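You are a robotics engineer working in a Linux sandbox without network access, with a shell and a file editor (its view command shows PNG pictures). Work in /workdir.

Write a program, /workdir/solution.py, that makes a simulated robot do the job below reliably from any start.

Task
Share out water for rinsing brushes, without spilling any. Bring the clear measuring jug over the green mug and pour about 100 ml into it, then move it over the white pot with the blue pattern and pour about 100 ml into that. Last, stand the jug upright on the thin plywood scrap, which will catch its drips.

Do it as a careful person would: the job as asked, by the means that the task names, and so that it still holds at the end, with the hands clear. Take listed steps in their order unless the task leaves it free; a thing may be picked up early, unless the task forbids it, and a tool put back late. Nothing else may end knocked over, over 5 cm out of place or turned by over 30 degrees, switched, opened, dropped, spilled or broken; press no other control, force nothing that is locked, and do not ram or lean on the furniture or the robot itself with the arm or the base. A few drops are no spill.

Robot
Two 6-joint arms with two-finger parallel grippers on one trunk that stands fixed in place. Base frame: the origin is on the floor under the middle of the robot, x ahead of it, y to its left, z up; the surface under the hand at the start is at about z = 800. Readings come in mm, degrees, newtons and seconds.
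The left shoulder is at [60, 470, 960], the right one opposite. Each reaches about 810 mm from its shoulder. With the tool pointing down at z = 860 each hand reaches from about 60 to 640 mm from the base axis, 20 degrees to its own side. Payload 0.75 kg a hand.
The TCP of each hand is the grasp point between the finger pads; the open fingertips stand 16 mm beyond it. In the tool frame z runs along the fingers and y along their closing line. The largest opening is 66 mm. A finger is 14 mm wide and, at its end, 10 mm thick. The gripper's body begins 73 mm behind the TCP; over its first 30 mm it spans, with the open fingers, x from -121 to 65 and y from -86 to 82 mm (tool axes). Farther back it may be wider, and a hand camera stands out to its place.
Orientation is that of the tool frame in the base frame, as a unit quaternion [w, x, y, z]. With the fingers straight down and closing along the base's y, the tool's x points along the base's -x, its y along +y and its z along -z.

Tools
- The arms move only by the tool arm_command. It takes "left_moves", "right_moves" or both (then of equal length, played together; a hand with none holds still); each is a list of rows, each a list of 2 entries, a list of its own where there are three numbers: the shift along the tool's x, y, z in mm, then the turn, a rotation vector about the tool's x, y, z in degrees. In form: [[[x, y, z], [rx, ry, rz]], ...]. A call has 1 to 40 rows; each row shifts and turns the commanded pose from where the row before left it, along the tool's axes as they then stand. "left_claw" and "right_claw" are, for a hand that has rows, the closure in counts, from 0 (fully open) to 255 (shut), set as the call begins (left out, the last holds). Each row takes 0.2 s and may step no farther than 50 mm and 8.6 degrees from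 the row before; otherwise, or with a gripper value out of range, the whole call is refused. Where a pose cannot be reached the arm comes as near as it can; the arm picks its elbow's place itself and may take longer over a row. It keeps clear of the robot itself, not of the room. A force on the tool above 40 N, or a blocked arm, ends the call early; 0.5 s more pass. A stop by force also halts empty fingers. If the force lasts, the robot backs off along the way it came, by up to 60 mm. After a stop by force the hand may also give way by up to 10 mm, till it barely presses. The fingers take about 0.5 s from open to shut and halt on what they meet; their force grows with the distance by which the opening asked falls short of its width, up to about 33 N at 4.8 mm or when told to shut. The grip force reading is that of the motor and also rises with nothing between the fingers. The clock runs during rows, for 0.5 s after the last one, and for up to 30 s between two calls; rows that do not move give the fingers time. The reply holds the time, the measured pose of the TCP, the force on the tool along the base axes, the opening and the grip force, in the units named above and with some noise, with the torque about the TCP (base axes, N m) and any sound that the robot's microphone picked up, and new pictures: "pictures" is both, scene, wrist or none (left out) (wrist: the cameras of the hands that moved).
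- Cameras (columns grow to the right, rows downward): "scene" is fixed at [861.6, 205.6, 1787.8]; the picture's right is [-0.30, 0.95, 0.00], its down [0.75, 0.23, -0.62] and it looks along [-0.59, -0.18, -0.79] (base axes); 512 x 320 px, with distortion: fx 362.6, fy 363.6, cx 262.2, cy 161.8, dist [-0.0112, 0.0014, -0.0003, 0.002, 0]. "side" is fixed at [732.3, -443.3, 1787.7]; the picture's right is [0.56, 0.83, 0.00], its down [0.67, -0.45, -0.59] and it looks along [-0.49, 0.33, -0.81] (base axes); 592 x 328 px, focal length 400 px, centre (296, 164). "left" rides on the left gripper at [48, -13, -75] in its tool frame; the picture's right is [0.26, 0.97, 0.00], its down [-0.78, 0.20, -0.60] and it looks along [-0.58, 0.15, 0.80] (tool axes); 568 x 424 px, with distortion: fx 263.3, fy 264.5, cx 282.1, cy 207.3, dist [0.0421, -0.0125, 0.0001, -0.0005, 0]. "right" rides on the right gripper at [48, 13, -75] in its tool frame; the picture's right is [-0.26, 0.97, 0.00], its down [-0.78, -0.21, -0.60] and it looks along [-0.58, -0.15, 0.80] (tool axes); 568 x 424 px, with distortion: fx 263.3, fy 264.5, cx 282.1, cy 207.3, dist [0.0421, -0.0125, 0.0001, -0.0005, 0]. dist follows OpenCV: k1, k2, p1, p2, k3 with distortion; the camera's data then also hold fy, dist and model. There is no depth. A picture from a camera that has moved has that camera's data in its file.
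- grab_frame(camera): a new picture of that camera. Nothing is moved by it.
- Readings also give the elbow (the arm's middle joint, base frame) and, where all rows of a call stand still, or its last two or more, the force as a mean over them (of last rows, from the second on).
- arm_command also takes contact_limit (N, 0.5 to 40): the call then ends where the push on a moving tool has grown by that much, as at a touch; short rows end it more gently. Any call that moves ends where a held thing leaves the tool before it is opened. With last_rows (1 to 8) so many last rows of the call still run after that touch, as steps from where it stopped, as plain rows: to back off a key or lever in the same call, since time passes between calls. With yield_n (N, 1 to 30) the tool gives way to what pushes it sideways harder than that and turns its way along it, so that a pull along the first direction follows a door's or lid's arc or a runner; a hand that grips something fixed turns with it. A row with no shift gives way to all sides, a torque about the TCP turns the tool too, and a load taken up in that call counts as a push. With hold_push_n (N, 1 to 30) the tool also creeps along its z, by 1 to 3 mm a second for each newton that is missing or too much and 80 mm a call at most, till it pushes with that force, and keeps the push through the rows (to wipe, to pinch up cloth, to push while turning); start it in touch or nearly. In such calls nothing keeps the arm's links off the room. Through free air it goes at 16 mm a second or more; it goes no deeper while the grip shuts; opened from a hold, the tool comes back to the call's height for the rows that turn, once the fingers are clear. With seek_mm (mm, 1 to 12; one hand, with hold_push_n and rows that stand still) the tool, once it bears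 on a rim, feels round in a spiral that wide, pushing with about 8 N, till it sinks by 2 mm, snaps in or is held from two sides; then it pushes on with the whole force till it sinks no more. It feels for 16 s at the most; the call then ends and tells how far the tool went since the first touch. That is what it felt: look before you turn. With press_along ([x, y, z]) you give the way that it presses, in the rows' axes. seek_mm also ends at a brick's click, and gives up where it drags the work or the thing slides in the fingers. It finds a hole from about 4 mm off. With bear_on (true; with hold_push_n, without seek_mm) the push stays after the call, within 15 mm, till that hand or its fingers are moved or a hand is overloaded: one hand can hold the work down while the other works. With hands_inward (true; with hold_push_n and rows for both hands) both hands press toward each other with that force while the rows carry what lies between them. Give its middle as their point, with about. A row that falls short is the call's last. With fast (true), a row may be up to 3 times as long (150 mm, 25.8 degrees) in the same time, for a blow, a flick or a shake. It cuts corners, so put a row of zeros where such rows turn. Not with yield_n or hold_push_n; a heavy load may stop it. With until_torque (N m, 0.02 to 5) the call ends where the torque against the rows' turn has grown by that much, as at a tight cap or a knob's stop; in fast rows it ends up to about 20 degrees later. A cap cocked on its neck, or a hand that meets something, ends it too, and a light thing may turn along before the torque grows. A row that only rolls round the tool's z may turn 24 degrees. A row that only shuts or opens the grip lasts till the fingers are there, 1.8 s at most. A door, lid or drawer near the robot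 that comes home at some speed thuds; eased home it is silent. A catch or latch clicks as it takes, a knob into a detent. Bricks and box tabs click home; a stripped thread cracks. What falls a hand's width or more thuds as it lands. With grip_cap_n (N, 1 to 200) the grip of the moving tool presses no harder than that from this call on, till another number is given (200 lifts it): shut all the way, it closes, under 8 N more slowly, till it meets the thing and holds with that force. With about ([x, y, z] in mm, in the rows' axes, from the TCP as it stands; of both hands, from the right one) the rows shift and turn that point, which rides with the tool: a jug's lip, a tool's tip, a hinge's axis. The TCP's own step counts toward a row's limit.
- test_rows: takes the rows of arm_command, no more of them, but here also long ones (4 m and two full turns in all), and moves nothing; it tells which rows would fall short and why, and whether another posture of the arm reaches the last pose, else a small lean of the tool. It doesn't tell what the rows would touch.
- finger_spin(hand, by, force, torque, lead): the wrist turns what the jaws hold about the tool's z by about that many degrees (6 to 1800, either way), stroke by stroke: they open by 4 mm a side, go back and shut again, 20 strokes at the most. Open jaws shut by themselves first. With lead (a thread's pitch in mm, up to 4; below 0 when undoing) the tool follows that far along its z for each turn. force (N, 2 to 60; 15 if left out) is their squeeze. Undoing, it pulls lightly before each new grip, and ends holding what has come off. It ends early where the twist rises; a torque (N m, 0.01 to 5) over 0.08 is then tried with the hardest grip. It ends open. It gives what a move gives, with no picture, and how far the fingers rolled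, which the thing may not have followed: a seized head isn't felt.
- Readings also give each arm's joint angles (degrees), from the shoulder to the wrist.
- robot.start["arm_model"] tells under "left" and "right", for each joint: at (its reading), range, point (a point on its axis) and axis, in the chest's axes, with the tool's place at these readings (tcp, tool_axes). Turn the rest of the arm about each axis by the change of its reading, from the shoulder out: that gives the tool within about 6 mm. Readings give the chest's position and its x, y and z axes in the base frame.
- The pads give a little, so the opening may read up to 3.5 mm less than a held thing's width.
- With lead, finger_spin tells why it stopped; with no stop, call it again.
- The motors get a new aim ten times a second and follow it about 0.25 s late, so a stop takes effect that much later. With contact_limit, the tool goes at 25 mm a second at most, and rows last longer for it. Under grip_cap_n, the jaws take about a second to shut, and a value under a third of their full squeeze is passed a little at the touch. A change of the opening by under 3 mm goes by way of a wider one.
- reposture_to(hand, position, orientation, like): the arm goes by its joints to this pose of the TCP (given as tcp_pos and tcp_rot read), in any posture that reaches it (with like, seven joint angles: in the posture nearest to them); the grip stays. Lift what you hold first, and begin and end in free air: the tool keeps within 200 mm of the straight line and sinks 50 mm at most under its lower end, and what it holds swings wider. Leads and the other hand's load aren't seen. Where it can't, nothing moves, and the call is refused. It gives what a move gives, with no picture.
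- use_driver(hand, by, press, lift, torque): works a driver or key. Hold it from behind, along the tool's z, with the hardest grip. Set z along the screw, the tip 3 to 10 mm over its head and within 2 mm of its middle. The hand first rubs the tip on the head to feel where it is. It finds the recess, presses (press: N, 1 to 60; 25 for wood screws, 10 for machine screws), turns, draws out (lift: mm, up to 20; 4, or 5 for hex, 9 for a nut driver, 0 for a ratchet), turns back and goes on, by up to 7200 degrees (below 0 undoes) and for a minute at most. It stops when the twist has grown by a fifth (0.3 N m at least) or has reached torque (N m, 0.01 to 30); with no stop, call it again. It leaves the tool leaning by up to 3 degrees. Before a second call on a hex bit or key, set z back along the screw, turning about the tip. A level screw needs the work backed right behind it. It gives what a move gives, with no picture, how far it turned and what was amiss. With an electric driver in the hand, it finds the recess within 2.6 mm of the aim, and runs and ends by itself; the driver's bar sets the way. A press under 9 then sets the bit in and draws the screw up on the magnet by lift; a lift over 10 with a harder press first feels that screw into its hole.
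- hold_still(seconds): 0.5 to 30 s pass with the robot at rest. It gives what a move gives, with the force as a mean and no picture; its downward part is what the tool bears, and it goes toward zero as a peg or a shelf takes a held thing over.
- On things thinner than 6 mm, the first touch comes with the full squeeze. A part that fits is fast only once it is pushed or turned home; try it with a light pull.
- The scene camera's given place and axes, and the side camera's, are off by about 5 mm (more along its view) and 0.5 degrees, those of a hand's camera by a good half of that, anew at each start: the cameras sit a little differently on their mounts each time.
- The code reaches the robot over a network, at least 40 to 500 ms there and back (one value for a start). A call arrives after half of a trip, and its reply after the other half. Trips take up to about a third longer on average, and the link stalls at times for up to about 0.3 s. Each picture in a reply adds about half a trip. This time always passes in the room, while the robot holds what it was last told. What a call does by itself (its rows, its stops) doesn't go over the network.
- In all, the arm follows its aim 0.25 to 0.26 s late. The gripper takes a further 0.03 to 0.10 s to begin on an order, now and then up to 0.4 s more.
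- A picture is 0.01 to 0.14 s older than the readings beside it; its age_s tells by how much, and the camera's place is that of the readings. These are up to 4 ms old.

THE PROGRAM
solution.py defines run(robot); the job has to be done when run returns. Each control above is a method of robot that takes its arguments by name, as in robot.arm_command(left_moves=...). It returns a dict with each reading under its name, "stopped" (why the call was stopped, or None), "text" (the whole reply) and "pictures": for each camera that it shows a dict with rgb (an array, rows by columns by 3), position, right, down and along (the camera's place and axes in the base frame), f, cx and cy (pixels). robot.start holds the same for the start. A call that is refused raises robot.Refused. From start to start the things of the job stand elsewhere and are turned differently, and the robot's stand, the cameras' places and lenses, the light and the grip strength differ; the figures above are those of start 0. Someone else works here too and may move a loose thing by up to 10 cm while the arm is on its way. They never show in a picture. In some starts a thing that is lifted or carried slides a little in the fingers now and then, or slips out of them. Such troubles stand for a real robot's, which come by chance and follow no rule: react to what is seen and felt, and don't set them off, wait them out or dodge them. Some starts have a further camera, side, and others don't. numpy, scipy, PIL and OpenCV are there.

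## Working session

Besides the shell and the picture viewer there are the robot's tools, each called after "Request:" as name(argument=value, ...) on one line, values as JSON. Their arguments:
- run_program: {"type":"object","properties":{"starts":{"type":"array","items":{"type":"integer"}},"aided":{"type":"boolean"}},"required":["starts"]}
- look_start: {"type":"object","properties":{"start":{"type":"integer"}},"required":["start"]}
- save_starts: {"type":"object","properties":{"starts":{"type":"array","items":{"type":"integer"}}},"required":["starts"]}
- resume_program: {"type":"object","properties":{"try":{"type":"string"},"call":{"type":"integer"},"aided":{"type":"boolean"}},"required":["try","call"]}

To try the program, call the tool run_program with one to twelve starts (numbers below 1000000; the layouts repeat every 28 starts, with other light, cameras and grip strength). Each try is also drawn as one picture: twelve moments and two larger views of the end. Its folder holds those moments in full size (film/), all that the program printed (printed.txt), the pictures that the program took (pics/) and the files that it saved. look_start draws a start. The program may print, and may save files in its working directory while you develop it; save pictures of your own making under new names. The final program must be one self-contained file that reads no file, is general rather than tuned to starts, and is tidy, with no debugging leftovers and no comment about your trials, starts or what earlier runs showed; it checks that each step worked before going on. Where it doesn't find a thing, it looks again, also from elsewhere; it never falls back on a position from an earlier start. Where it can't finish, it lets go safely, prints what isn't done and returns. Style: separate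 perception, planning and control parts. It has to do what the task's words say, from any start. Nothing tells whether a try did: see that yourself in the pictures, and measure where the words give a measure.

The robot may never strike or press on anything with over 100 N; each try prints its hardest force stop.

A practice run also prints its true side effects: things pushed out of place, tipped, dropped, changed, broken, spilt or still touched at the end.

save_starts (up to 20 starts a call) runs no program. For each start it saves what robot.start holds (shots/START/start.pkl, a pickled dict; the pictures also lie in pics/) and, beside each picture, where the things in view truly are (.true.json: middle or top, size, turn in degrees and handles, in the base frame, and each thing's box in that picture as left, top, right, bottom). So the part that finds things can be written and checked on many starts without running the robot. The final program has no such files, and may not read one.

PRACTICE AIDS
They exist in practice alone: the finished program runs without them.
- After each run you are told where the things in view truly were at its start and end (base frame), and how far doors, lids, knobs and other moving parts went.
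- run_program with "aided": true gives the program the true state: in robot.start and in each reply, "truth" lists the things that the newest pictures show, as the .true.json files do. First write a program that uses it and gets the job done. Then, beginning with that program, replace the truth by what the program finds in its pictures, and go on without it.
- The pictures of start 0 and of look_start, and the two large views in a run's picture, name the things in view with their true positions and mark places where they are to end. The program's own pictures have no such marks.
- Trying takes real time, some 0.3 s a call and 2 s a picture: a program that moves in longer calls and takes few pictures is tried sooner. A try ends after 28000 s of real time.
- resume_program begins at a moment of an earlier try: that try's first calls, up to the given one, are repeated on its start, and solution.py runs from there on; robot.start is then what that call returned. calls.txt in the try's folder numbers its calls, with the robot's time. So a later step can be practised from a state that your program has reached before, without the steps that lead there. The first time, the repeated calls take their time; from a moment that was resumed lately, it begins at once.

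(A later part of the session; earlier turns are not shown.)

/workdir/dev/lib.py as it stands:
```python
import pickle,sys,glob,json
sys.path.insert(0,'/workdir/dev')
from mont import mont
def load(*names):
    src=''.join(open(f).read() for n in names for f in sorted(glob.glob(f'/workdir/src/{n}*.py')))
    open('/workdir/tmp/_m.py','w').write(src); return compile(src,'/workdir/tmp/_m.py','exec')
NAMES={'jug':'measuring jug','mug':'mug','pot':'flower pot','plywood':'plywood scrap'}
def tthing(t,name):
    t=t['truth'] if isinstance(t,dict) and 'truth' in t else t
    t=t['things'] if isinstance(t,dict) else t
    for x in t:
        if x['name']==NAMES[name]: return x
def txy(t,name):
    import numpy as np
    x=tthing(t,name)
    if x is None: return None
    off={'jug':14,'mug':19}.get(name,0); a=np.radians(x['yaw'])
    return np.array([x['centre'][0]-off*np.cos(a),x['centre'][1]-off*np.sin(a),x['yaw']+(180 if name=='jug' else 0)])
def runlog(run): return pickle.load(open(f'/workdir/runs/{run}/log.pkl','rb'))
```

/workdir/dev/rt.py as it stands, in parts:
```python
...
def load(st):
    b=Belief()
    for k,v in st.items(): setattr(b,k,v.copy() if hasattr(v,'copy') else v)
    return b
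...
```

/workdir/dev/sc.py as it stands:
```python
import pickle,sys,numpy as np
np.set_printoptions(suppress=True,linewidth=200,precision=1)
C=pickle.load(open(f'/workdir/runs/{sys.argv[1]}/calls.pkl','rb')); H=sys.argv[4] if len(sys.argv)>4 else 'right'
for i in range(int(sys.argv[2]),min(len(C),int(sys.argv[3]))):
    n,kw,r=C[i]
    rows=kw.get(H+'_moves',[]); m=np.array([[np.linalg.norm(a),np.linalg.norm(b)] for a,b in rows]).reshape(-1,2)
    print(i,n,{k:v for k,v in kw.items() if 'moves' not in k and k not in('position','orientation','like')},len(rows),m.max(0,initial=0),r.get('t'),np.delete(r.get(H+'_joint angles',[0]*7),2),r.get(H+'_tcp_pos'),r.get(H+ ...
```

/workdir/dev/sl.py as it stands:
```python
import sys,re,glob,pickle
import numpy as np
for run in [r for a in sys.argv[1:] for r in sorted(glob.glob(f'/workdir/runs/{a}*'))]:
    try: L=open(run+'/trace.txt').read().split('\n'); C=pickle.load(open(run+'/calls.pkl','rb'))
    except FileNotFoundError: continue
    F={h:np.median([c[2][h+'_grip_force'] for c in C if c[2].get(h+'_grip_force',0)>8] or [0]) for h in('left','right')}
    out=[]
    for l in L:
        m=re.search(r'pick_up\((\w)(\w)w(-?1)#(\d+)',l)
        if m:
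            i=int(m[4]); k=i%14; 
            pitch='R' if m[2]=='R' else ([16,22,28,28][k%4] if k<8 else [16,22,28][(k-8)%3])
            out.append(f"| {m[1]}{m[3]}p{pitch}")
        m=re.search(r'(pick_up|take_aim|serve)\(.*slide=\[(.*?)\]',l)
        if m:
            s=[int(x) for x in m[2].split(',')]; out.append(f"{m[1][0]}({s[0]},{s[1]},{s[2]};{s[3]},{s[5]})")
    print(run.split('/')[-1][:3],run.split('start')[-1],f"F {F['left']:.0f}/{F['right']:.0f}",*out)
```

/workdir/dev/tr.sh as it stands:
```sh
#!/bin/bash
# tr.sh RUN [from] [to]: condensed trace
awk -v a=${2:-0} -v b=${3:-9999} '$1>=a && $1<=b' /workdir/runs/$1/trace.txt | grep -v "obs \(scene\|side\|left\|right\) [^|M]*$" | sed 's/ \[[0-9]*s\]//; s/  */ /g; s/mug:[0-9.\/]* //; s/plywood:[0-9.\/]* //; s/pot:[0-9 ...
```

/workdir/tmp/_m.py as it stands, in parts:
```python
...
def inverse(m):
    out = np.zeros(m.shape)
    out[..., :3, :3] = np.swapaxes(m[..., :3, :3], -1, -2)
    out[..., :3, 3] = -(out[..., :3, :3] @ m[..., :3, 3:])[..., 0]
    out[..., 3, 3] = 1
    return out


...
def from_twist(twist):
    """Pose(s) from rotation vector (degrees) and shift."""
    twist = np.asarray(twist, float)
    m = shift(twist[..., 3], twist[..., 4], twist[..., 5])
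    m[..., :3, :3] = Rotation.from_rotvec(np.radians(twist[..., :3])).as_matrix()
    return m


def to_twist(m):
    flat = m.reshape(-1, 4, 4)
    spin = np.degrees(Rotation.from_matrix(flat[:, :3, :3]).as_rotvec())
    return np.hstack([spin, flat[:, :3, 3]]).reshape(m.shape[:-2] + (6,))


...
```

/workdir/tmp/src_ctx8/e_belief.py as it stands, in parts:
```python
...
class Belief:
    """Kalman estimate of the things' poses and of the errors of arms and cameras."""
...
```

```bash
cd /workdir/dev; python am.py 043 2>/dev/null; python sl.py 043 | cut -c1-200; grep -v "obs \|post(\|water \|carry(\|tip(\|upright\|inspect\|sight\|draw_near\|arrive" ../runs/043_start142/trace.txt | cut -c1-170
```

```text
043_start139 [292, 298, 288, 304] | mug 64.5 [] cap 203 [196] | pot 72.4 [] cap 102 [88]
043_start140 [304, 306, 300, 288] | mug 64.3 [] cap 206 [202] | pot 72.2 [] cap 104 [90]
043_start141 [310, 310, 304, 306] | mug 63.4 [] cap 219 [208] | pot 71.3 [] cap 115 [109]
043_start142 [298, 310, 302, 300] | mug 64.1 [] cap 209 [200] | pot 72.2 [] cap 104 [99]
043_start143 [298, 288, 288, 286] | mug 64.9 [] cap 198 [202] | pot 72.0 [] cap 107 [107]
043_start144 [300, 306, 294, 304] | mug 64.3 [] cap 206 [206] | pot 71.3 [] cap 115 [107]
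043_start145 [296, 290, 286, 306] | mug 64.0 [] cap 211 [210] | mug 64.6 [] cap 202 [200] | pot 73.3 [] cap 92 [91]
043_start146 [306, 310, 300, 304] | mug 63.9 [] cap 212 [210] | pot 71.2 [] cap 116 [109]
043_start147 [304, 308, 284, 306] | mug 64.0 [] cap 211 [202] | pot 71.8 [] cap 109 [82]
043_start148 [298, 286, 292, 304] | mug 64.4 [] cap 205 [206] | pot 71.7 [] cap 110 [110]
043_start150 [302, 296, 294, 302] | mug 64.2 [] cap 208 [210] | pot 71.8 [] cap 109 [110]
043_start151 [294, 302, 306, 294] | mug 64.2 [] cap 208 [200] | pot 71.9 [] cap 108 [110]
first 13 believed-true 0.0 0.0 gauge-cap -3.5 4.8 corr nan
second 12 believed-true 0.0 0.0 gauge-cap -6.6 8.1 corr nan
043 139 F 0/21 | r1p28 p(4,0,-5;0,-2) s(4,0,-1;0,-3) t(4,0,-1;1,-3) s(4,-2,-2;-1,-2) t(3,-1,-1;-2,-4)
043 140 F 0/33 | r1p28 p(-1,0,2;-1,-1) s(-2,-2,3;-5,-7) t(-2,-2,3;-4,-6) s(-1,-1,2;-5,-7) t(0,-2,2;-6,-6)
043 141 F 0/33 | r1p22 p(0,1,-4;0,1) s(0,0,-3;1,-1) t(0,0,-3;2,-1) s(0,-1,-3;-1,0) t(-2,0,-3;-2,2)
043 142 F 33/33 | r-1p16 p(1,-1,-5;-16,-3) s(0,0,-5;-17,-3) | l1p28 p(1,-1,-3;2,-2) s(0,-1,-4;1,-6) t(0,-1,-4;3,-3) | r1p28 p(-1,6,-5;-16,-17) | r1p28 p(2,0,-3;0,-2) s(4,-2,-1;-3,-6) t(1,0,-2;1,-3)
043 143 F 33/33 | r1pR p(-1,0,3;1,-1) | r1p28 p(0,0,4;0,-2) s(3,-2,6;-8,-13) t(0,0,4;-3,-7) | r1p28 p(0,-1,3;1,-3) s(-1,-2,3;-5,-6) t(-1,-1,3;-1,-5) | l1p28 p(-1,0,2;0,-2)
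043 144 F 29/29 | r-1p16 p(0,0,-4;-1,1) s(0,1,-3;-6,-3) t(0,1,-3;-5,-2) s(-1,10,-4;-22,-7) t(-3,4,-4;-12,-5) | l-1p28 p(-1,-1,3;1,0)
043 145 F 0/28 | r1pR p(0,1,2;0,2) | r-1p22 p(0,0,3;3,2) s(1,0,3;0,-1) t(0,-1,3;1,-1) t(0,0,3;0,-1) s(1,0,3;2,-1) t(1,0,3;2,-1)
043 146 F 33/33 | r1p28 p(0,-1,2;2,-2) | l1p28 p(0,-1,3;0,-2) s(1,-2,3;0,-5) t(0,-1,3;-1,-4) | r1p28 p(-2,-1,1;1,0) s(-1,-1,2;1,-2) t(-1,0,2;0,-2)
043 147 F 33/33 | r-1p22 p(1,0,-4;0,1) s(0,0,-4;0,0) t(1,0,-3;-1,0) s(-1,-1,-4;-3,1) t(-1,0,-3;-2,1) | l1p28 p(-2,-1,2;0,-1)
043 148 F 33/33 | r1p28 p(-2,-1,3;0,1) | l1p28 p(0,-1,3;1,-3) s(-1,0,3;1,-3) t(-1,0,4;2,-3) | r1p28 p(-2,-1,2;2,1) s(-2,-1,1;0,1) t(-2,0,3;1,0)
043 150 F 0/33 | r1pR p(0,1,2;3,-1) | r1p28 p(-1,0,3;1,-1) s(-1,-1,3;1,-1) t(-2,-1,3;1,0) s(1,-4,3;1,-2) t(2,-3,3;1,-1)
043 151 F 33/33 | l1p28 p(2,-1,-4;-1,-2) s(2,-1,-3;0,-3) t(1,0,-3;0,-3) | r1p28 p(0,-1,-5;-15,-13) | r1p28 p(1,-1,4;-12,-10) s(2,-1,3;-21,-13) t(1,0,3;-16,-10)
   3 t=    2 survey() [7s]
  19 t=   46 gauge() [3s] vol=303 poured={'mug': 0, 'pot': 0}
  27 t=   68 next_leg([mug,pot],[[473.0,-98.7]],None,f) -> Leg(rHw-1#18,['mug', 'pot'],[302, 168, 806, 30],plywood) [2s]
  27 t=   68 pick_up(rHw-1#18) [3s] slide=[1, -1, -5, -16, 2, -3] w=9.4
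  51 t=  122 next_leg([mug,pot],[[473.3,-98.9]],rHw-1#held,f) -> Leg(rHw-1#held,['mug', 'pot'],[302, 168, 806, 30],plywood) [2s]
  51 t=  122 serve(mug) !! Trouble: the jug cannot be tipped over the mug as it is held now [2s] slide=[0, 0, -5, -17, 3, -3] w=9.4
  56 t=  136 next_leg([mug,pot],[[473.3,-98.9]],rHw-1#held,f) -> Leg(rHw-1#held,[],[330, -40, 800, -75],spot) [1s]
  56 t=  136 set_down([330, -40, 800, -75]) [4s]
  63 t=  160   lower([330, -40, 800, -75],plywood) [1s]
  70 t=  179     let_go(rHw-1#held-nopour) [0s]
  79 t=  204 next_leg([mug,pot],[[473.3,-98.9]],None,f) -> Leg(lHw1#13,['mug'],[330, -40, 800, -75],spot) [2s]
  79 t=  204 pick_up(lHw1#13) [3s] slide=[1, -1, -3, 2, -2, -2] w=9.6
 102 t=  261 next_leg([mug,pot],[[473.3,-98.9],[329.7,-38.2]],lHw1#held,f) -> Leg(lHw1#held,['mug'],[330, -40, 800, -75],spot) [2s]
 102 t=  261 serve(mug) [7s] slide=[0, -1, -4, 1, -2, -6] w=9.5
 107 t=  275   pour(mug,280,-0.3) -> 64.1 [3s] vol=205 poured={'mug': 97, 'pot': 0}
 108 t=  282     take_aim(mug,280,52.2) [1s] slide=[0, -1, -4, 3, 0, -3] w=9.6
 127 t=  318   gauge() [1s] vol=203 poured={'mug': 100, 'pot': 0}
 132 t=  336 next_leg([pot],[[473.3,-98.9],[329.7,-38.2]],lHw1#held,f) -> Leg(lHw1#held,[],[330, -40, 800, -75],spot) [1s]
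 132 t=  336 set_down([330, -40, 800, -75]) [4s]
 139 t=  357   lower([330, -40, 800, -75],plywood) [2s]
 146 t=  375     let_go(lHw1#held) [0s]
 152 t=  391 next_leg([pot],[[473.3,-98.9],[329.7,-38.2]],None,f) -> Leg(rHw1#27,['pot'],[303, 169, 806, 30],plywood) [1s]
 152 t=  391 pick_up(rHw1#27) [3s] slide=[-1, 6, -5, -16, 2, -17] w=9.3
 174 t=  440 next_leg([pot],[[473.3,-98.9],[329.7,-38.2]],rHw1#held-nopour,f) -> Leg(rHw1#held-nopour,[],[330, -40, 800, 15],spot) [1s]
 174 t=  440 set_down([330, -40, 800, 15]) [3s]
 183 t=  466   lower([330, -40, 800, 15],plywood) [1s]
 190 t=  484     let_go(rHw1#held-nopour) [0s]
 200 t=  513 next_leg([pot],[[473.3,-98.9],[329.7,-38.2]],None,f) -> Leg(rHw1#27,['pot'],[303, 169, 806, 30],plywood) [1s]
 200 t=  513 pick_up(rHw1#27) [3s] slide=[2, 0, -3, 0, -1, -2] w=9.2
 222 t=  555 next_leg([pot],[[473.3,-98.9],[329.7,-38.2]],rHw1#held,f) -> Leg(rHw1#held,['pot'],[303, 169, 806, 30],plywood) [1s]
 222 t=  555 serve(pot) [4s] slide=[4, -2, -1, -3, 0, -6] w=9.5
 227 t=  570   pour(pot,330,-0.3) -> 72.2 [2s] vol=101 poured={'mug': 100, 'pot': 101}
 228 t=  577     take_aim(pot,330,58.6) [0s] slide=[1, 0, -2, 1, 0, -3] w=9.2
 247 t=  613   gauge() [1s] vol=100 poured={'mug': 100, 'pot': 102}
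 253 t=  633 next_leg([],[[473.3,-98.9],[329.7,-38.2]],rHw1#held,f) -> Leg(rHw1#held,[],[303, 169, 806, 30],plywood) [1s]
 253 t=  633 set_down([303, 169, 806, 30]) [3s]
 261 t=  661   lower([303, 169, 806, 30],plywood) [2s]
 271 t=  682     let_go(rHw1#held) [0s]
 277 t=  700 withdraw() [0s]
```

Request:
run_program(starts=[133,134,136,138,160,163,165,177,152,153,156,162])

```text
start 133: the program ran to its end; ended at 358 s after 133 calls; force stops 0; side effects: none; picture: runs/044_start133/film.png
truly, at the start (base frame, mm): measuring jug middle [437.0, -132.0, 872.0], turned -143.0 degrees; mug middle [449.0, 128.0, 847.0], turned 169.0 degrees; flower pot middle [422.0, -367.0, 863.0], turned 138.0 degrees; plywood scrap middle [302.0, 170.0, 803.0], turned -90.0 degrees
truly, at the end (base frame, mm): measuring jug middle [309.0, 157.0, 878.0], turned -60.0 degrees; mug middle [449.0, 128.0, 847.0], turned 169.0 degrees; flower pot middle [422.0, -367.0, 863.0], turned 138.0 degrees; plywood scrap middle [302.0, 170.0, 803.0], turned -90.0 degrees
truly, parts that move: measuring tape slides from 0 (shut) to 50 (open) mm: 50 at the start, 44 to 50 on the way, 50 at the end; measuring tape hook slides from 0 (shut) to 50 (open) mm: 50 at the start, 50 to 50 on the way, 50 at the end
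The mug has had about 90 ml.
The pot has had about 108 ml.
The jug stands on the plywood.
DBG t 358.1 calls 134 cpu 36

start 134: the program ran to its end; ended at 683 s after 266 calls; force stops 0; side effects: none; picture: runs/044_start134/film.png
truly, at the start (base frame, mm): measuring jug middle [447.0, -25.0, 872.0], turned -87.0 degrees; mug middle [561.0, 159.0, 847.0], turned -50.0 degrees; flower pot middle [483.0, -238.0, 863.0], turned 76.0 degrees; plywood scrap middle [384.0, 277.0, 803.0], turned 98.0 degrees
truly, at the end (base frame, mm): measuring jug middle [374.0, 279.0, 878.0], turned -179.0 degrees; mug middle [561.0, 159.0, 847.0], turned -50.0 degrees; flower pot middle [483.0, -238.0, 863.0], turned 75.0 degrees; plywood scrap middle [384.0, 277.0, 803.0], turned 98.0 degrees
truly, parts that move: measuring tape slides from 0 (shut) to 50 (open) mm: 50 at the start, 44 to 50 on the way, 44 at the end; measuring tape hook slides from 0 (shut) to 50 (open) mm: 50 at the start, 50 to 50 on the way, 50 at the end
The mug has had about 96 ml.
The pot has had about 101 ml.
The jug stands on the plywood.
DBG t 682.3 calls 267 cpu 48

start 136: the program ran to its end; ended at 433 s after 175 calls; force stops 0; side effects: none; picture: runs/044_start136/film.png
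truly, at the start (base frame, mm): measuring jug middle [449.0, -111.0, 872.0], turned -79.0 degrees; mug middle [341.0, 105.0, 847.0], turned -105.0 degrees; flower pot middle [498.0, -326.0, 863.0], turned -165.0 degrees; plywood scrap middle [382.0, 259.0, 803.0], turned 176.0 degrees
truly, at the end (base frame, mm): measuring jug middle [367.0, 259.0, 878.0], turned 166.0 degrees; mug middle [341.0, 105.0, 847.0], turned -105.0 degrees; flower pot middle [498.0, -326.0, 863.0], turned -165.0 degrees; plywood scrap middle [382.0, 259.0, 803.0], turned 176.0 degrees
truly, parts that move: measuring tape hook slides from 0 (shut) to 50 (open) mm: 50 at the start, 50 to 50 on the way, 50 at the end; measuring tape slides from 0 (shut) to 50 (open) mm: 50 at the start, 50 to 50 on the way, 50 at the end
The mug has had about 104 ml.
The pot has had about 123 ml.
The jug stands on the plywood.
DBG t 432.8 calls 176 cpu 43

start 138: the program ran to its end; ended at 509 s after 225 calls; force stops 0; side effects: none; picture: runs/044_start138/film.png
truly, at the start (base frame, mm): measuring jug middle [422.0, -138.0, 872.0], turned 79.0 degrees; mug middle [527.0, 74.0, 847.0], turned -126.0 degrees; flower pot middle [456.0, -379.0, 863.0], turned -47.0 degrees; plywood scrap middle [355.0, 170.0, 803.0], turned -90.0 degrees
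truly, at the end (base frame, mm): measuring jug middle [342.0, 165.0, 878.0], turned -166.0 degrees; mug middle [527.0, 74.0, 847.0], turned -126.0 degrees; flower pot middle [456.0, -379.0, 863.0], turned -47.0 degrees; plywood scrap middle [355.0, 170.0, 803.0], turned -90.0 degrees
truly, parts that move: measuring tape slides from 0 (shut) to 50 (open) mm: 50 at the start, 44 to 50 on the way, 50 at the end; measuring tape hook slides from 0 (shut) to 50 (open) mm: 50 at the start, 50 to 50 on the way, 50 at the end; spray bottle trigger turns from 0 (shut) to 20 (open) degrees: -0 at the start, -0 to -0 on the way, -0 at the end
The mug has had about 99 ml.
The pot has had about 105 ml.
The jug stands on the plywood.
DBG t 509.3 calls 226 cpu 49

start 160: the program ran to its end; ended at 458 s after 178 calls; force stops 0; side effects: none; picture: runs/044_start160/film.png
truly, at the start (base frame, mm): measuring jug middle [428.0, -203.0, 872.0], turned 155.0 degrees; mug middle [493.0, 28.0, 847.0], turned 140.0 degrees; flower pot middle [376.0, -465.0, 863.0], turned -158.0 degrees; plywood scrap middle [354.0, 265.0, 803.0], turned -45.0 degrees
truly, at the end (base frame, mm): measuring jug middle [342.0, 260.0, 878.0], turned -180.0 degrees; mug middle [493.0, 28.0, 847.0], turned 140.0 degrees; flower pot middle [376.0, -465.0, 863.0], turned -158.0 degrees; plywood scrap middle [355.0, 265.0, 803.0], turned -45.0 degrees
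truly, parts that move: measuring tape hook slides from 0 (shut) to 50 (open) mm: 50 at the start, 50 to 50 on the way, 50 at the end; measuring tape slides from 0 (shut) to 50 (open) mm: 50 at the start, 0 to 50 on the way, 50 at the end; spray bottle trigger turns from 0 (shut) to 20 (open) degrees: -0 at the start, -0 to -0 on the way, -0 at the end
The mug has had about 94 ml.
The pot has had about 103 ml.
The jug stands on the plywood.
DBG t 458.1 calls 179 cpu 41

start 163: the program ran to its end; ended at 476 s after 185 calls; force stops 0; side effects: none; picture: runs/044_start163/film.png
truly, at the start (base frame, mm): measuring jug middle [454.0, -208.0, 872.0], turned 3.0 degrees; mug middle [385.0, 26.0, 847.0], turned -180.0 degrees; flower pot middle [432.0, -460.0, 863.0], turned 78.0 degrees; plywood scrap middle [435.0, 193.0, 803.0], turned 108.0 degrees
truly, at the end (base frame, mm): measuring jug middle [424.0, 196.0, 878.0], turned -180.0 degrees; mug middle [385.0, 26.0, 847.0], turned -180.0 degrees; flower pot middle [432.0, -460.0, 863.0], turned 78.0 degrees; plywood scrap middle [435.0, 193.0, 803.0], turned 108.0 degrees
truly, parts that move: measuring tape slides from 0 (shut) to 50 (open) mm: 50 at the start, 44 to 50 on the way, 50 at the end; measuring tape hook slides from 0 (shut) to 50 (open) mm: 50 at the start, 50 to 50 on the way, 50 at the end; spray bottle trigger turns from 0 (shut) to 20 (open) degrees: -0 at the start, -0 to -0 on the way, -0 at the end
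The mug has had about 100 ml.
The pot has had about 100 ml.
The jug stands on the plywood.
DBG t 476.0 calls 186 cpu 39

start 165: the program ran to its end; ended at 391 s after 145 calls; force stops 0; side effects: none; picture: runs/044_start165/film.png
truly, at the start (base frame, mm): measuring jug middle [327.0, -202.0, 872.0], turned -45.0 degrees; mug middle [507.0, -27.0, 847.0], turned -22.0 degrees; flower pot middle [509.0, -446.0, 863.0], turned -153.0 degrees; plywood scrap middle [431.0, 144.0, 803.0], turned 174.0 degrees; spray bottle trigger middle [583.0, 670.0, 1025.0], turned to -0.0 degrees (shut 0.0, open 20.0); spray bottle middle [590.0, 634.0, 935.0], turned -80.0 degrees
truly, at the end (base frame, mm): measuring jug middle [415.0, 130.0, 878.0], turned -76.0 degrees; mug middle [507.0, -27.0, 847.0], turned -22.0 degrees; flower pot middle [509.0, -446.0, 863.0], turned -153.0 degrees; plywood scrap middle [431.0, 144.0, 803.0], turned 174.0 degrees; spray bottle trigger middle [583.0, 670.0, 1025.0], turned to -0.0 degrees (shut 0.0, open 20.0)
truly, parts that move: spray bottle trigger turns from 0 (shut) to 20 (open) degrees: -0 at the start, -0 to -0 on the way, -0 at the end; measuring tape hook slides from 0 (shut) to 50 (open) mm: 50 at the start, 50 to 50 on the way, 50 at the end; measuring tape slides from 0 (shut) to 50 (open) mm: 50 at the start, 44 to 50 on the way, 44 at the end
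The mug has had about 91 ml.
The pot has had about 97 ml.
The jug stands on the plywood.
DBG t 391.0 calls 146 cpu 40

start 177: the program ran to its end; ended at 496 s after 209 calls; force stops 0; side effects: spilled 18 ml or g; spilled 18 ml, and the words allow no drop; something was spilt; picture: runs/044_start177/film.png
truly, at the start (base frame, mm): measuring jug middle [338.0, -114.0, 872.0], turned -151.0 degrees; mug middle [419.0, 63.0, 847.0], turned 172.0 degrees; flower pot middle [504.0, -359.0, 863.0], turned -104.0 degrees; plywood scrap middle [387.0, 242.0, 803.0], turned 152.0 degrees
truly, at the end (base frame, mm): measuring jug middle [398.0, 240.0, 878.0], turned -16.0 degrees; mug middle [419.0, 63.0, 847.0], turned 172.0 degrees; flower pot middle [504.0, -359.0, 863.0], turned -104.0 degrees; plywood scrap middle [387.0, 242.0, 803.0], turned 152.0 degrees
truly, parts that move: measuring tape slides from 0 (shut) to 50 (open) mm: 50 at the start, 44 to 50 on the way, 50 at the end; measuring tape hook slides from 0 (shut) to 50 (open) mm: 50 at the start, 50 to 50 on the way, 50 at the end
The mug has had about 97 ml.
The pot has had about 107 ml.
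The jug stands on the plywood.
DBG t 496.2 calls 210 cpu 46

start 152: the program ran to its end; ended at 546 s after 214 calls; force stops 0; side effects: none; picture: runs/044_start152/film.png
truly, at the start (base frame, mm): measuring jug middle [520.0, -96.0, 872.0], turned -98.0 degrees; mug middle [496.0, 90.0, 847.0], turned -109.0 degrees; flower pot middle [469.0, -431.0, 863.0], turned 94.0 degrees; plywood scrap middle [350.0, 146.0, 803.0], turned 85.0 degrees
truly, at the end (base frame, mm): measuring jug middle [339.0, 142.0, 878.0], turned -165.0 degrees; mug middle [496.0, 90.0, 847.0], turned -109.0 degrees; flower pot middle [469.0, -431.0, 863.0], turned 94.0 degrees; plywood scrap middle [350.0, 146.0, 803.0], turned 85.0 degrees
truly, parts that move: measuring tape slides from 0 (shut) to 50 (open) mm: 50 at the start, 0 to 50 on the way, 50 at the end; measuring tape hook slides from 0 (shut) to 50 (open) mm: 50 at the start, 50 to 50 on the way, 50 at the end
The mug has had about 97 ml.
The pot has had about 104 ml.
The jug stands on the plywood.
DBG t 545.6 calls 215 cpu 59

start 153: the program ran to its end; ended at 551 s after 232 calls; force stops 0; side effects: none; picture: runs/044_start153/film.png
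truly, at the start (base frame, mm): measuring jug middle [455.0, -69.0, 872.0], turned 79.0 degrees; mug middle [412.0, 144.0, 847.0], turned -86.0 degrees; flower pot middle [410.0, -359.0, 863.0], turned 144.0 degrees; plywood scrap middle [294.0, 170.0, 803.0], turned -90.0 degrees
truly, at the end (base frame, mm): measuring jug middle [280.0, 164.0, 878.0], turned -166.0 degrees; mug middle [412.0, 144.0, 847.0], turned -86.0 degrees; flower pot middle [410.0, -359.0, 863.0], turned 144.0 degrees; plywood scrap middle [294.0, 170.0, 803.0], turned -90.0 degrees
truly, parts that move: measuring tape hook slides from 0 (shut) to 50 (open) mm: 50 at the start, 50 to 50 on the way, 50 at the end; measuring tape slides from 0 (shut) to 50 (open) mm: 50 at the start, 50 to 50 on the way, 50 at the end; spray bottle trigger turns from 0 (shut) to 20 (open) degrees: -0 at the start, -0 to -0 on the way, -0 at the end
Trying again, because the right arm was stopped: stopped in row 12 (right hand): the held thing left the tool; the commanded pose is now the measured one.
The mug has had about 97 ml.
The pot has had about 111 ml.
The jug stands on the plywood.
DBG t 551.2 calls 233 cpu 54

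start 156: the program ran to its end; ended at 416 s after 170 calls; force stops 0; side effects: none; picture: runs/044_start156/film.png
truly, at the start (base frame, mm): measuring jug middle [338.0, -43.0, 872.0], turned 77.0 degrees; mug middle [493.0, 85.0, 847.0], turned -104.0 degrees; flower pot middle [467.0, -394.0, 863.0], turned -40.0 degrees; plywood scrap middle [333.0, 205.0, 803.0], turned -83.0 degrees
truly, at the end (base frame, mm): measuring jug middle [320.0, 199.0, 878.0], turned -166.0 degrees; mug middle [493.0, 85.0, 847.0], turned -104.0 degrees; flower pot middle [467.0, -394.0, 863.0], turned -40.0 degrees; plywood scrap middle [333.0, 205.0, 803.0], turned -83.0 degrees
truly, parts that move: measuring tape slides from 0 (shut) to 50 (open) mm: 50 at the start, 0 to 50 on the way, 50 at the end; measuring tape hook slides from 0 (shut) to 50 (open) mm: 50 at the start, 50 to 50 on the way, 50 at the end; spray bottle trigger turns from 0 (shut) to 20 (open) degrees: -0 at the start, -0 to -0 on the way, -0 at the end
The mug has had about 99 ml.
The pot has had about 102 ml.
The jug stands on the plywood.
DBG t 416.1 calls 171 cpu 43

start 162: the program ran to its end; ended at 674 s after 265 calls; force stops 0; side effects: none; picture: runs/044_start162/film.png
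truly, at the start (base frame, mm): measuring jug middle [447.0, -25.0, 872.0], turned -87.0 degrees; mug middle [562.0, 159.0, 847.0], turned -50.0 degrees; flower pot middle [483.0, -238.0, 863.0], turned 75.0 degrees; plywood scrap middle [384.0, 277.0, 803.0], turned 98.0 degrees
truly, at the end (base frame, mm): measuring jug middle [371.0, 277.0, 878.0], turned -180.0 degrees; mug middle [562.0, 159.0, 847.0], turned -50.0 degrees; flower pot middle [483.0, -238.0, 863.0], turned 75.0 degrees; plywood scrap middle [385.0, 277.0, 803.0], turned 98.0 degrees
truly, parts that move: measuring tape hook slides from 0 (shut) to 50 (open) mm: 50 at the start, 50 to 50 on the way, 50 at the end; measuring tape slides from 0 (shut) to 50 (open) mm: 50 at the start, 44 to 50 on the way, 44 at the end; tape release button slides from 0 (shut) to 3 (open) mm: -0 at the start, -0 to -0 on the way, -0 at the end; spray bottle trigger turns from 0 (shut) to 20 (open) degrees: -0 at the start, -0 to -0 on the way, -0 at the end
The mug has had about 93 ml.
The pot has had about 100 ml.
The jug stands on the plywood.
DBG t 673.5 calls 266 cpu 50
```

```bash
cd /workdir/dev; python am.py 044 2>/dev/null; cd ..; dev/tr.sh 044_start177 0 210 | grep -v "post(\|carry(\|next_leg" | cut -c1-150
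```

```text
044_start133 [310, 306, 306, 308] | mug 63.5 [] cap 218 [222] | pot 70.6 [] cap 123 [101]
044_start134 [304, 304, 300, 304] | mug 64.0 [] cap 211 [208] | pot 71.6 [] cap 111 [103]
044_start136 [306, 304, 306, 308] | mug 64.4 [] cap 205 [204] | pot 72.2 [] cap 104 [67, 91]
044_start138 [304, 300, 306, 296] | mug 63.9 [] cap 212 [198] | pot 72.1 [] cap 106 [93]
044_start152 [288, 302, 312, 304] | mug 64.1 [] cap 209 [206] | pot 71.7 [] cap 110 [95]
044_start153 [308, 284, 308, 286, 286, 304, 310, 298] | mug 64.1 [] cap 209 [200] | pot 72.2 [] cap 104 [80]
044_start156 [308, 306, 300, 308] | mug 64.3 [] cap 206 [212] | pot 71.7 [] cap 110 [103]
044_start160 [298, 294, 306, 302] | mug 63.9 [] cap 212 [204] | pot 71.7 [] cap 110 [99]
044_start162 [310, 304, 312, 312] | mug 63.6 [] cap 217 [222] | pot 70.4 [] cap 125 [110]
044_start163 [306, 306, 306] | mug 64.0 [] cap 211 [208] | pot 72.3 [] cap 103 [112]
044_start165 [308, 306, 308, 306] | mug 63.8 [] cap 214 [224] | pot 70.7 [] cap 122 [120]
044_start177 [306, 306, 304, 304] | mug 63.7 [] cap 215 [206] | pot 71.8 [] cap 109 [97]
first 12 believed-true 0.0 0.0 gauge-cap -2.0 7.0 corr nan
second 12 believed-true 0.0 0.0 gauge-cap -12.2 9.2 corr nan
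 3 t= 2 survey()
 9 t= 11 inspect(mug) -> True
 11 t= 24 inspect(plywood) -> True
 13 t= 28 inspect(pot) -> True
 16 t= 39 inspect(jug) -> True
 18 t= 44 gauge() vol=305 poured={'mug': 0, 'pot': 0}
 19 water 306
 22 water 306
 25 water 304
 27 water 304
 28 t= 67 pick_up(rHw1#27) slide=[2, -10, -4, -15, 0, -12] w=9.6
 28 t= 67 sight_jug(rHw1#27) -> True
 31 t= 76 draw_near(rHw1#27) -> True
 49 obs side jug:0.86/114 | lean 10.2 slid [1, -10, -1, -15, 1, -11]
 50 t= 108 set_down([360, -85, 800, -75])
 52 t= 124 arrive(a(6, 6),mug)
 53 obs left jug:0.61/112 MISSED plywood pot
 55 obs side jug:0.93/108 | lean 10.4 slid [2, -10, 1, -5, 0, -6]
 56 t= 130 lower([360, -85, 800, -75],mug)
 59 obs side jug:0.87/72 | lean 1.6 slid [0, -1, 1, -1, 1, -1]
 63 t= 146 let_go(rHw1#held-nopour)
 65 t= 151 inspect(jug) -> True
 71 t= 169 pick_up(rHw1#27) slide=[0, -1, -4, 2, 0, -3] w=9.7
 71 t= 169 sight_jug(rHw1#27) -> True
 73 t= 174 draw_near(rHw1#27) -> True
 91 obs side jug:0.82/114 | lean 0.7 slid [-1, -1, 0, 2, 0, -2]
 92 t= 206 serve(mug) slide=[0, -1, -3, 1, 0, -4] w=9.6
 94 t= 219 arrive(a(6, 6),mug)
 95 obs left jug:0.73/91 MISSED plywood pot
 97 obs side jug:0.84/94 | lean 1.2 slid [0, 0, 0, 0, 0, 0]
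 98 t= 224 pour(mug,10,-0.3) -> 63.7 vol=211 poured={'mug': 95, 'pot': 0}
 98 t= 224 tip(mug,10,0,52.0,[22,4.0])
 99 t= 230 take_aim(mug,10,52.0) slide=[0, -1, -3, 1, -1, -4] w=9.7
 101 obs side jug:0.78/112 | lean 51.3 slid [0, 0, 1, -1, -1, 0]
 102 t= 230 tip(mug,10,52.0,56.0,[8,1.8])
 103 t= 234 tip(mug,10,56.0,63.1,[3,0.7])
 107 obs side jug:0.74/113 | lean 62.5 slid [0, 0, 0, 0, -1, 0]
 108 t= 242 tip(mug,10,63.1,64.1,[3,0.7])
 112 obs side jug:0.81/114 | lean 63.7 slid [0, 0, 0, 0, 0, 0]
 113 t= 250 tip(mug,10,64.1,52.0,[22,4.0])
 115 t= 255 upright(a(21, 6))
 118 t= 263 gauge() vol=208 poured={'mug': 97, 'pot': 0}
 118 obs left jug:0.81/86 | lean 1.4 slid [0, 0, -1, 0, 1, 0]
 118 water 206
 119 t= 264 serve(pot) slide=[-1, -1, -4, -10, 0, -9] w=9.7
 121 t= 274 arrive(a(6, 6),pot)
 122 obs left jug:0.73/162 MISSED mug plywood
 124 obs side jug:0.89/110 | lean 0.5 slid [0, 0, 0, 1, 0, -1]
 125 t= 281 pour(pot,340,-0.3) -> 71.8 vol=105 poured={'mug': 97, 'pot': 103}
 125 t= 281 tip(pot,340,0,58.2,[22,4.0])
 126 t= 287 take_aim(pot,340,58.2) slide=[0, -1, -3, -2, -1, -7] w=9.6
 128 obs side jug:0.79/107 | lean 57.6 slid [-1, 0, 0, -4, 0, -3]
 129 t= 288 tip(pot,340,58.2,62.2,[8,1.8])
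 130 t= 291 tip(pot,340,62.2,70.6,[3,0.7])
 134 obs side jug:0.75/106 | lean 70.9 slid [0, -1, 0, -4, 0, -1]
 135 t= 300 tip(pot,340,70.6,71.6,[3,0.7])
 139 obs side jug:0.72/107 | lean 71.8 slid [0, 0, 0, -1, 0, 0]
 140 t= 308 tip(pot,340,71.6,58.2,[22,4.0])
 142 t= 314 upright(a(21, 6))
 145 t= 322 gauge() vol=101 poured={'mug': 97, 'pot': 107}
 145 obs left jug:0.84/152 | lean 0.5 slid [-1, 0, -1, -3, 0, 0]
 145 water 97
 146 t= 323 set_down([353, -104, 800, -90])
 149 t= 340 arrive(a(6, 6),mug)
 150 obs left jug:0.62/79 MISSED pot
 152 obs side jug:0.88/117 | lean 2.4 slid [-1, 2, -1, -1, 0, -3]
 153 t= 347 lower([353, -104, 800, -90],mug)
 156 obs side jug:0.93/92 | lean 0.5 slid [0, 0, 0, -3, 1, -1]
 160 t= 361 let_go(rHw1#held-nopour)
 162 t= 366 inspect(jug) -> True
 167 t= 380 pick_up(lHw1#13) slide=[3, -2, -2, -1, 0, -3] w=9.3
 167 t= 380 sight_jug(lHw1#13) -> True
 170 t= 394 draw_near(lHw1#13) -> True
 174 obs left MISSED jug
 188 obs side jug:0.88/117 | lean 2.4 slid [2, -2, 1, -1, -1, -2]
 189 t= 428 set_down([388, 246, 806, 165])
 191 t= 443 arrive(a(6, 6),plywood)
 192 obs right jug:0.87/94 MISSED pot
 194 obs side jug:0.95/58 | lean 0.2 slid [0, 0, 0, 0, 1, -3]
 195 t= 452 lower([388, 246, 806, 165],plywood)
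 198 obs side jug:0.87/62 | lean 0.6 slid [0, 0, 0, -1, 0, 1]
 202 t= 469 let_go(lHw1#held)
 204 t= 475 inspect(jug) -> True
 209 t= 492 withdraw()
```

View /workdir/runs/044_start177/film.png

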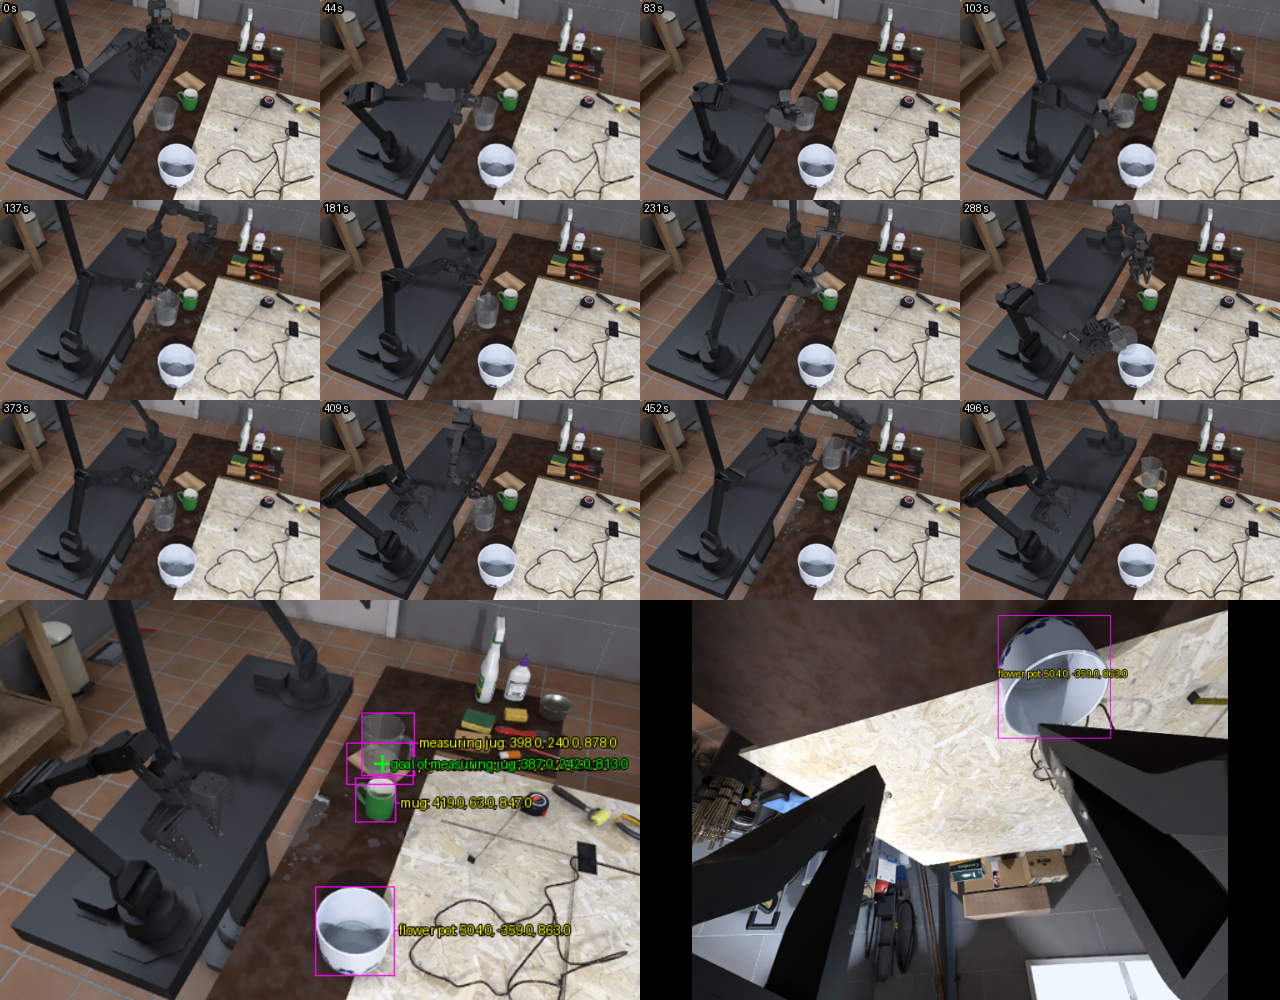

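```bash
cd /workdir/dev; python sc.py 044_start177 42 64 | cut -c1-200; python - <<'E'
import pickle,numpy as np,cv2
C=pickle.load(open('/workdir/runs/044_start177/calls.pkl','rb'))
ims=[]
for i in range(34,62):
    for n,p in C[i][2].get('pictures',{}).items():
        if n=='side':
            im=cv2.resize(p['rgb'][90:290,200:400],None,fx=3,fy=3,interpolation=cv2.INTER_CUBIC); im=(255*(im/255)**0.7).astype(np.uint8); cv2.putText(im,str(i),(5,25),0,1,(255,255,0),2); ims.append(im)
print(len(ims))
ims=ims[-4:]
cv2.imwrite('/workdir/tmp/a.png',np.vstack([np.hstack(ims[:2]),np.hstack(ims[2:])])[...,::-1])
E
```

```text
42 arm_command {} 9 [4.6 0.2] 95.7 [  26.7   21.7  121.9   76.    71.2 -143.3] [286.0, -150.9, 896.3] [4.6, -1.9, 7.7] 30.1  
43 arm_command {'right_claw': 255} 5 [0. 0.] 97.5 [  26.7   21.7  122.    76.1   71.2 -143.5] [285.9, -150.8, 896.1] [3.9, -1.0, 6.2] 10.4  
44 arm_command {} 6 [1.6 0.5] 99.3 [  26.7   21.7  122.    76.2   71.2 -144.2] [285.9, -150.6, 896.2] [-3.8, -4.9, 3.1] 9.5  
45 arm_command {} 14 [6.2 1. ] 102.7 [  27.    18.   122.8   76.4   70.8 -143.5] [285.1, -149.6, 915.6] [14.2, 5.6, -13.1] 9.4  
46 arm_command {} 22 [8.2 0.4] 107.7 [  26.8    2.6  115.8   69.6   79.  -121.7] [278.6, -153.5, 1036.1] [0.9, 0.6, -14.4] 9.6  
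47 arm_command {'pictures': 'wrist'} 0 [0. 0.] 108.5 [  26.8    2.6  115.7   69.6   79.  -121.7] [278.7, -153.5, 1036.4] [1.5, 1.7, -14.4] 9.6  
48 grab_frame {'camera': 'scene'} 0 [0. 0.] None [0 0 0 0 0 0] None None None  
49 grab_frame {'camera': 'side'} 0 [0. 0.] None [0 0 0 0 0 0] None None None  
50 arm_command {} 30 [21.6  3.9] 116.9 [ 65.3   0.7  72.8  17.7  37.9 -21.6] [249.7, 31.7, 1277.5] [-6.4, -16.9, -17.7] 9.6  
51 arm_command {} 30 [21.2  3.9] 123.5 [ 76.2  20.8  91.6 -77.6  63.5  99.2] [351.0, -19.1, 1035.5] [-0.4, 2.5, 1.6] 9.5  
52 arm_command {} 0 [0. 0.] 129.2 [ 76.2  20.9  91.9 -78.1  63.4  99.6] [350.9, -19.1, 1033.8] [-0.5, 3.5, 1.3] 9.5  
53 arm_command {'pictures': 'wrist'} 0 [0. 0.] 130.0 [ 76.2  20.9  92.  -78.1  63.4  99.6] [350.9, -19.2, 1033.4] [0.7, 3.2, 1.2] 9.5  
54 grab_frame {'camera': 'scene'} 0 [0. 0.] None [0 0 0 0 0 0] None None None  
55 grab_frame {'camera': 'side'} 0 [0. 0.] None [0 0 0 0 0 0] None None None  
56 arm_command {} 24 [7.4 1.7] 136.6 [ 77.7  36.2  97.8 -96.5  71.6 127.4] [350.5, -20.4, 930.1] [1.4, 1.3, 1.8] 9.5  
57 arm_command {'pictures': 'wrist'} 0 [0. 0.] 137.4 [ 77.7  36.2  97.8 -96.5  71.6 127.4] [350.4, -20.5, 929.8] [0.7, -0.1, 2.5] 9.5  
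58 grab_frame {'camera': 'scene'} 0 [0. 0.] None [0 0 0 0 0 0] None None None  
59 grab_frame {'camera': 'side'} 0 [0. 0.] None [0 0 0 0 0 0] None None None  
60 arm_command {} 13 [2.2 0.6] 141.4 [ 77.9  38.5  98.  -98.8  73.  131.3] [350.0, -19.7, 918.4] [-0.6, -7.1, 1.8] 9.5  
61 arm_command {} 10 [2.1 0.1] 144.0 [ 77.9  39.9  97.8 -99.2  73.6 132.4] [349.8, -20.2, 908.9] [-3.1, -16.5, 4.8] 9.5  
62 arm_command {} 6 [2.1 0.4] 145.8 [ 77.9  40.1  97.6 -99.3  73.8 133. ] [349.9, -19.6, 908.8] [-2.6, -12.1, 6.5] 9.4  
63 arm_command {'right_claw': 139} 5 [0. 0.] 147.6 [ 78.   40.4  97.5 -99.1  73.8 133. ] [349.8, -19.8, 906.1] [-1.7, -10.6, 5.8] 30.3  
5
```

View /workdir/tmp/a.png

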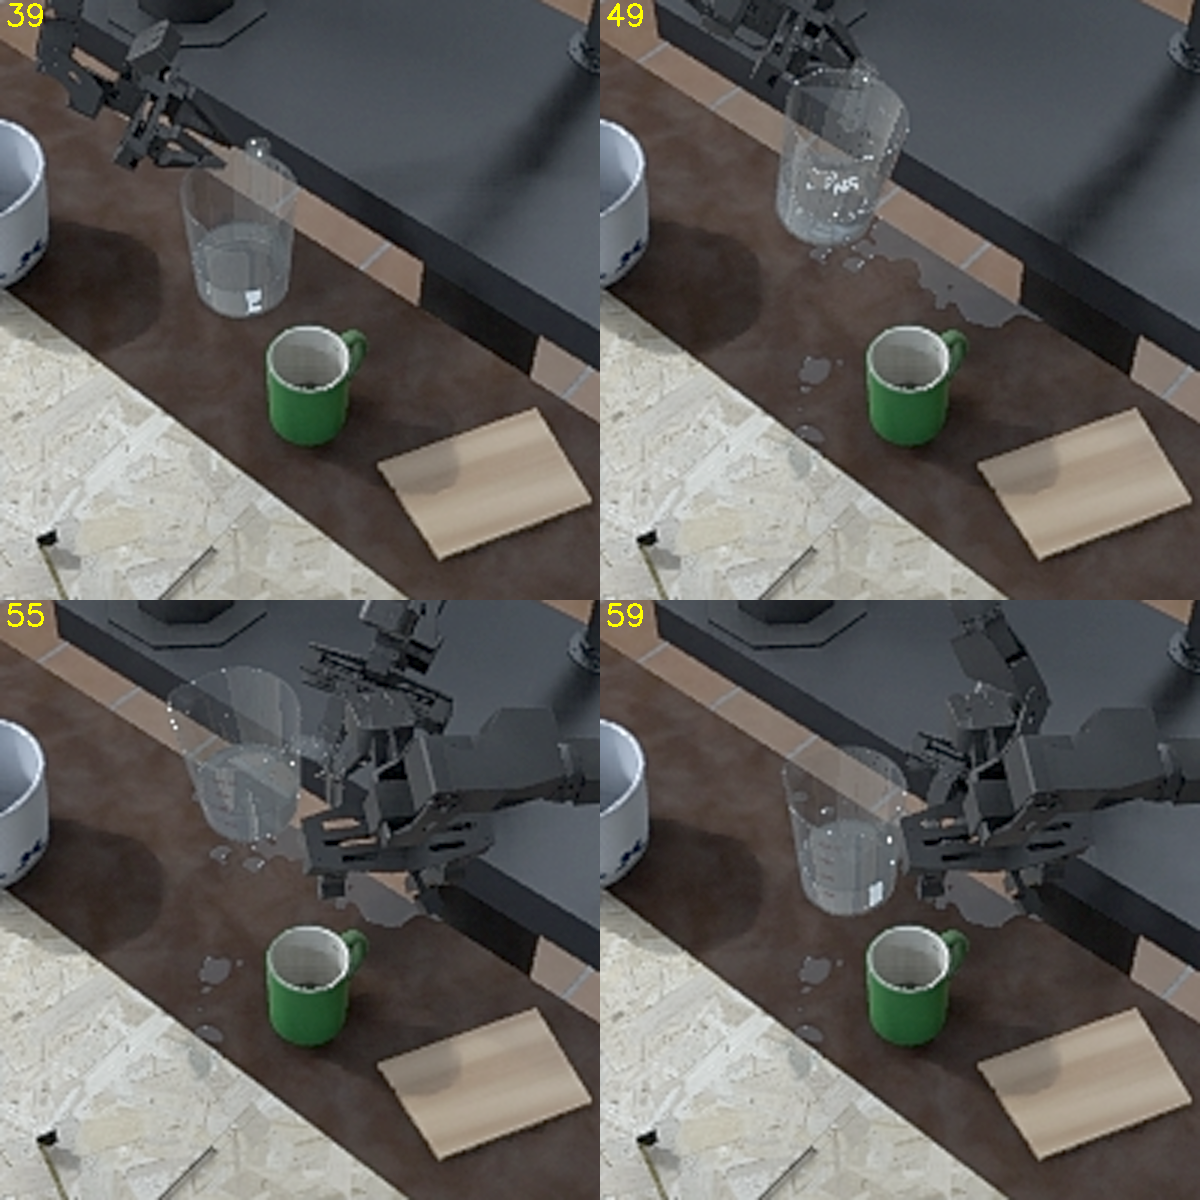

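```bash
cd /workdir/dev; cat > sl2.py <<'E'
from p1 import *
import os
rows=[]
for d in sorted(glob.glob('/workdir/runs/0*_start*')):
    if not os.path.exists(d+'/shots.pkl') or os.path.basename(d)[:3]<sys.argv[1]: continue
    S=pickle.load(open(d+'/shots.pkl','rb')); seen=set(); first=True; ev=[]; n=0; last=None
    for s in S:
        if s['kind']!='obs': continue
        st,af=s['state'],s['after']
        if not st['holder']: last=None; continue
        def tool(t): return inverse(t['anchor']['jug']@from_twist(t['x'][Belief().slot['jug']]))
        a,b=tool(st),tool(af); key=round(float(a[2,3]),4)
        if key in seen: continue
        seen.add(key); lift=last is None; n+=lift; last=1
        if a[0,3]>-80: continue
        dz=b[2,3]-a[2,3]; roll=to_twist(inverse(a)@b)[1]
        if dz>7 or abs(roll)>7: ev.append(f"{'L' if lift else 'c'}{n}:z{a[2,3]:.0f}>{b[2,3]:.0f},r{roll:.0f},v{st['volume'] or 0:.0f}")
    C=open(d+'/printed.txt').read()
    if ev or 'left the' in C: print(os.path.basename(d),n,' '.join(ev),'SLIPOUT'*('left the' in C))
E
python sl2.py 033
```

```text
033_start64 7 L7:z65>80,r-1,v290 
033_start71 7 L3:z65>104,r-2,v290 L6:z65>82,r-1,v290 SLIPOUT
034_start64 4 L3:z79>99,r8,v192 c3:z99>111,r-1,v192 
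035_start76 2 L2:z80>88,r-13,v104 
035_start77 1 L1:z79>110,r-6,v302 
035_start81 1 c1:z82>89,r-0,v69 
035_start87 4 c3:z80>88,r1,v196 c4:z82>90,r2,v100 
035_start89 1 L1:z77>85,r4,v287 
037_start77 2 c1:z81>89,r-0,v283 
037_start84 2 c1:z91>99,r2,v208 
038_start93 2  SLIPOUT
038_start94 2 L2:z79>87,r-2,v281 
038_start97 3 c3:z88>96,r3,v95 
038_start99 2 L2:z79>85,r8,v106 
040_start103 2 c1:z81>96,r2,v305 
040_start106 4 c2:z80>93,r2,v305 
040_start110 5 L1:z79>100,r-7,v290 c1:z100>107,r-0,v290 L2:z81>98,r-12,v290 c2:z98>106,r-4,v290 L3:z81>98,r-2,v290 
041_start112 4 L2:z79>85,r-14,v203 L3:z78>84,r-13,v203 c4:z81>91,r1,v100 
041_start113 2 c1:z79>91,r2,v291 c2:z77>86,r-5,v195 
041_start116 5 L1:z79>93,r-6,v305 L3:z79>86,r-11,v305 L4:z79>90,r-1,v209 
041_start122 3 c2:z79>87,r-0,v295 c2:z97>108,r-0,v203 
042_start124 3 L1:z80>88,r-1,v299 c3:z80>89,r-3,v209 
042_start125 4 L2:z79>89,r-3,v302 L3:z79>95,r-1,v209 c4:z85>92,r-4,v209 
042_start128 5 L1:z79>85,r-11,v303 L2:z79>91,r-1,v303 c4:z86>97,r-0,v105 
043_start142 4 L1:z80>95,r-1,v303 L3:z80>101,r6,v203 
043_start144 2 c1:z101>109,r2,v109 
043_start151 3 L2:z80>98,r-1,v202 c2:z98>107,r0,v202 L3:z80>94,r-1,v202 
044_start134 4 L1:z80>100,r-4,v303 
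044_start153 3  SLIPOUT
044_start162 4 c4:z78>86,r-1,v116 
044_start177 3 L1:z80>98,r-10,v305 c1:z98>104,r-10,v305 
```

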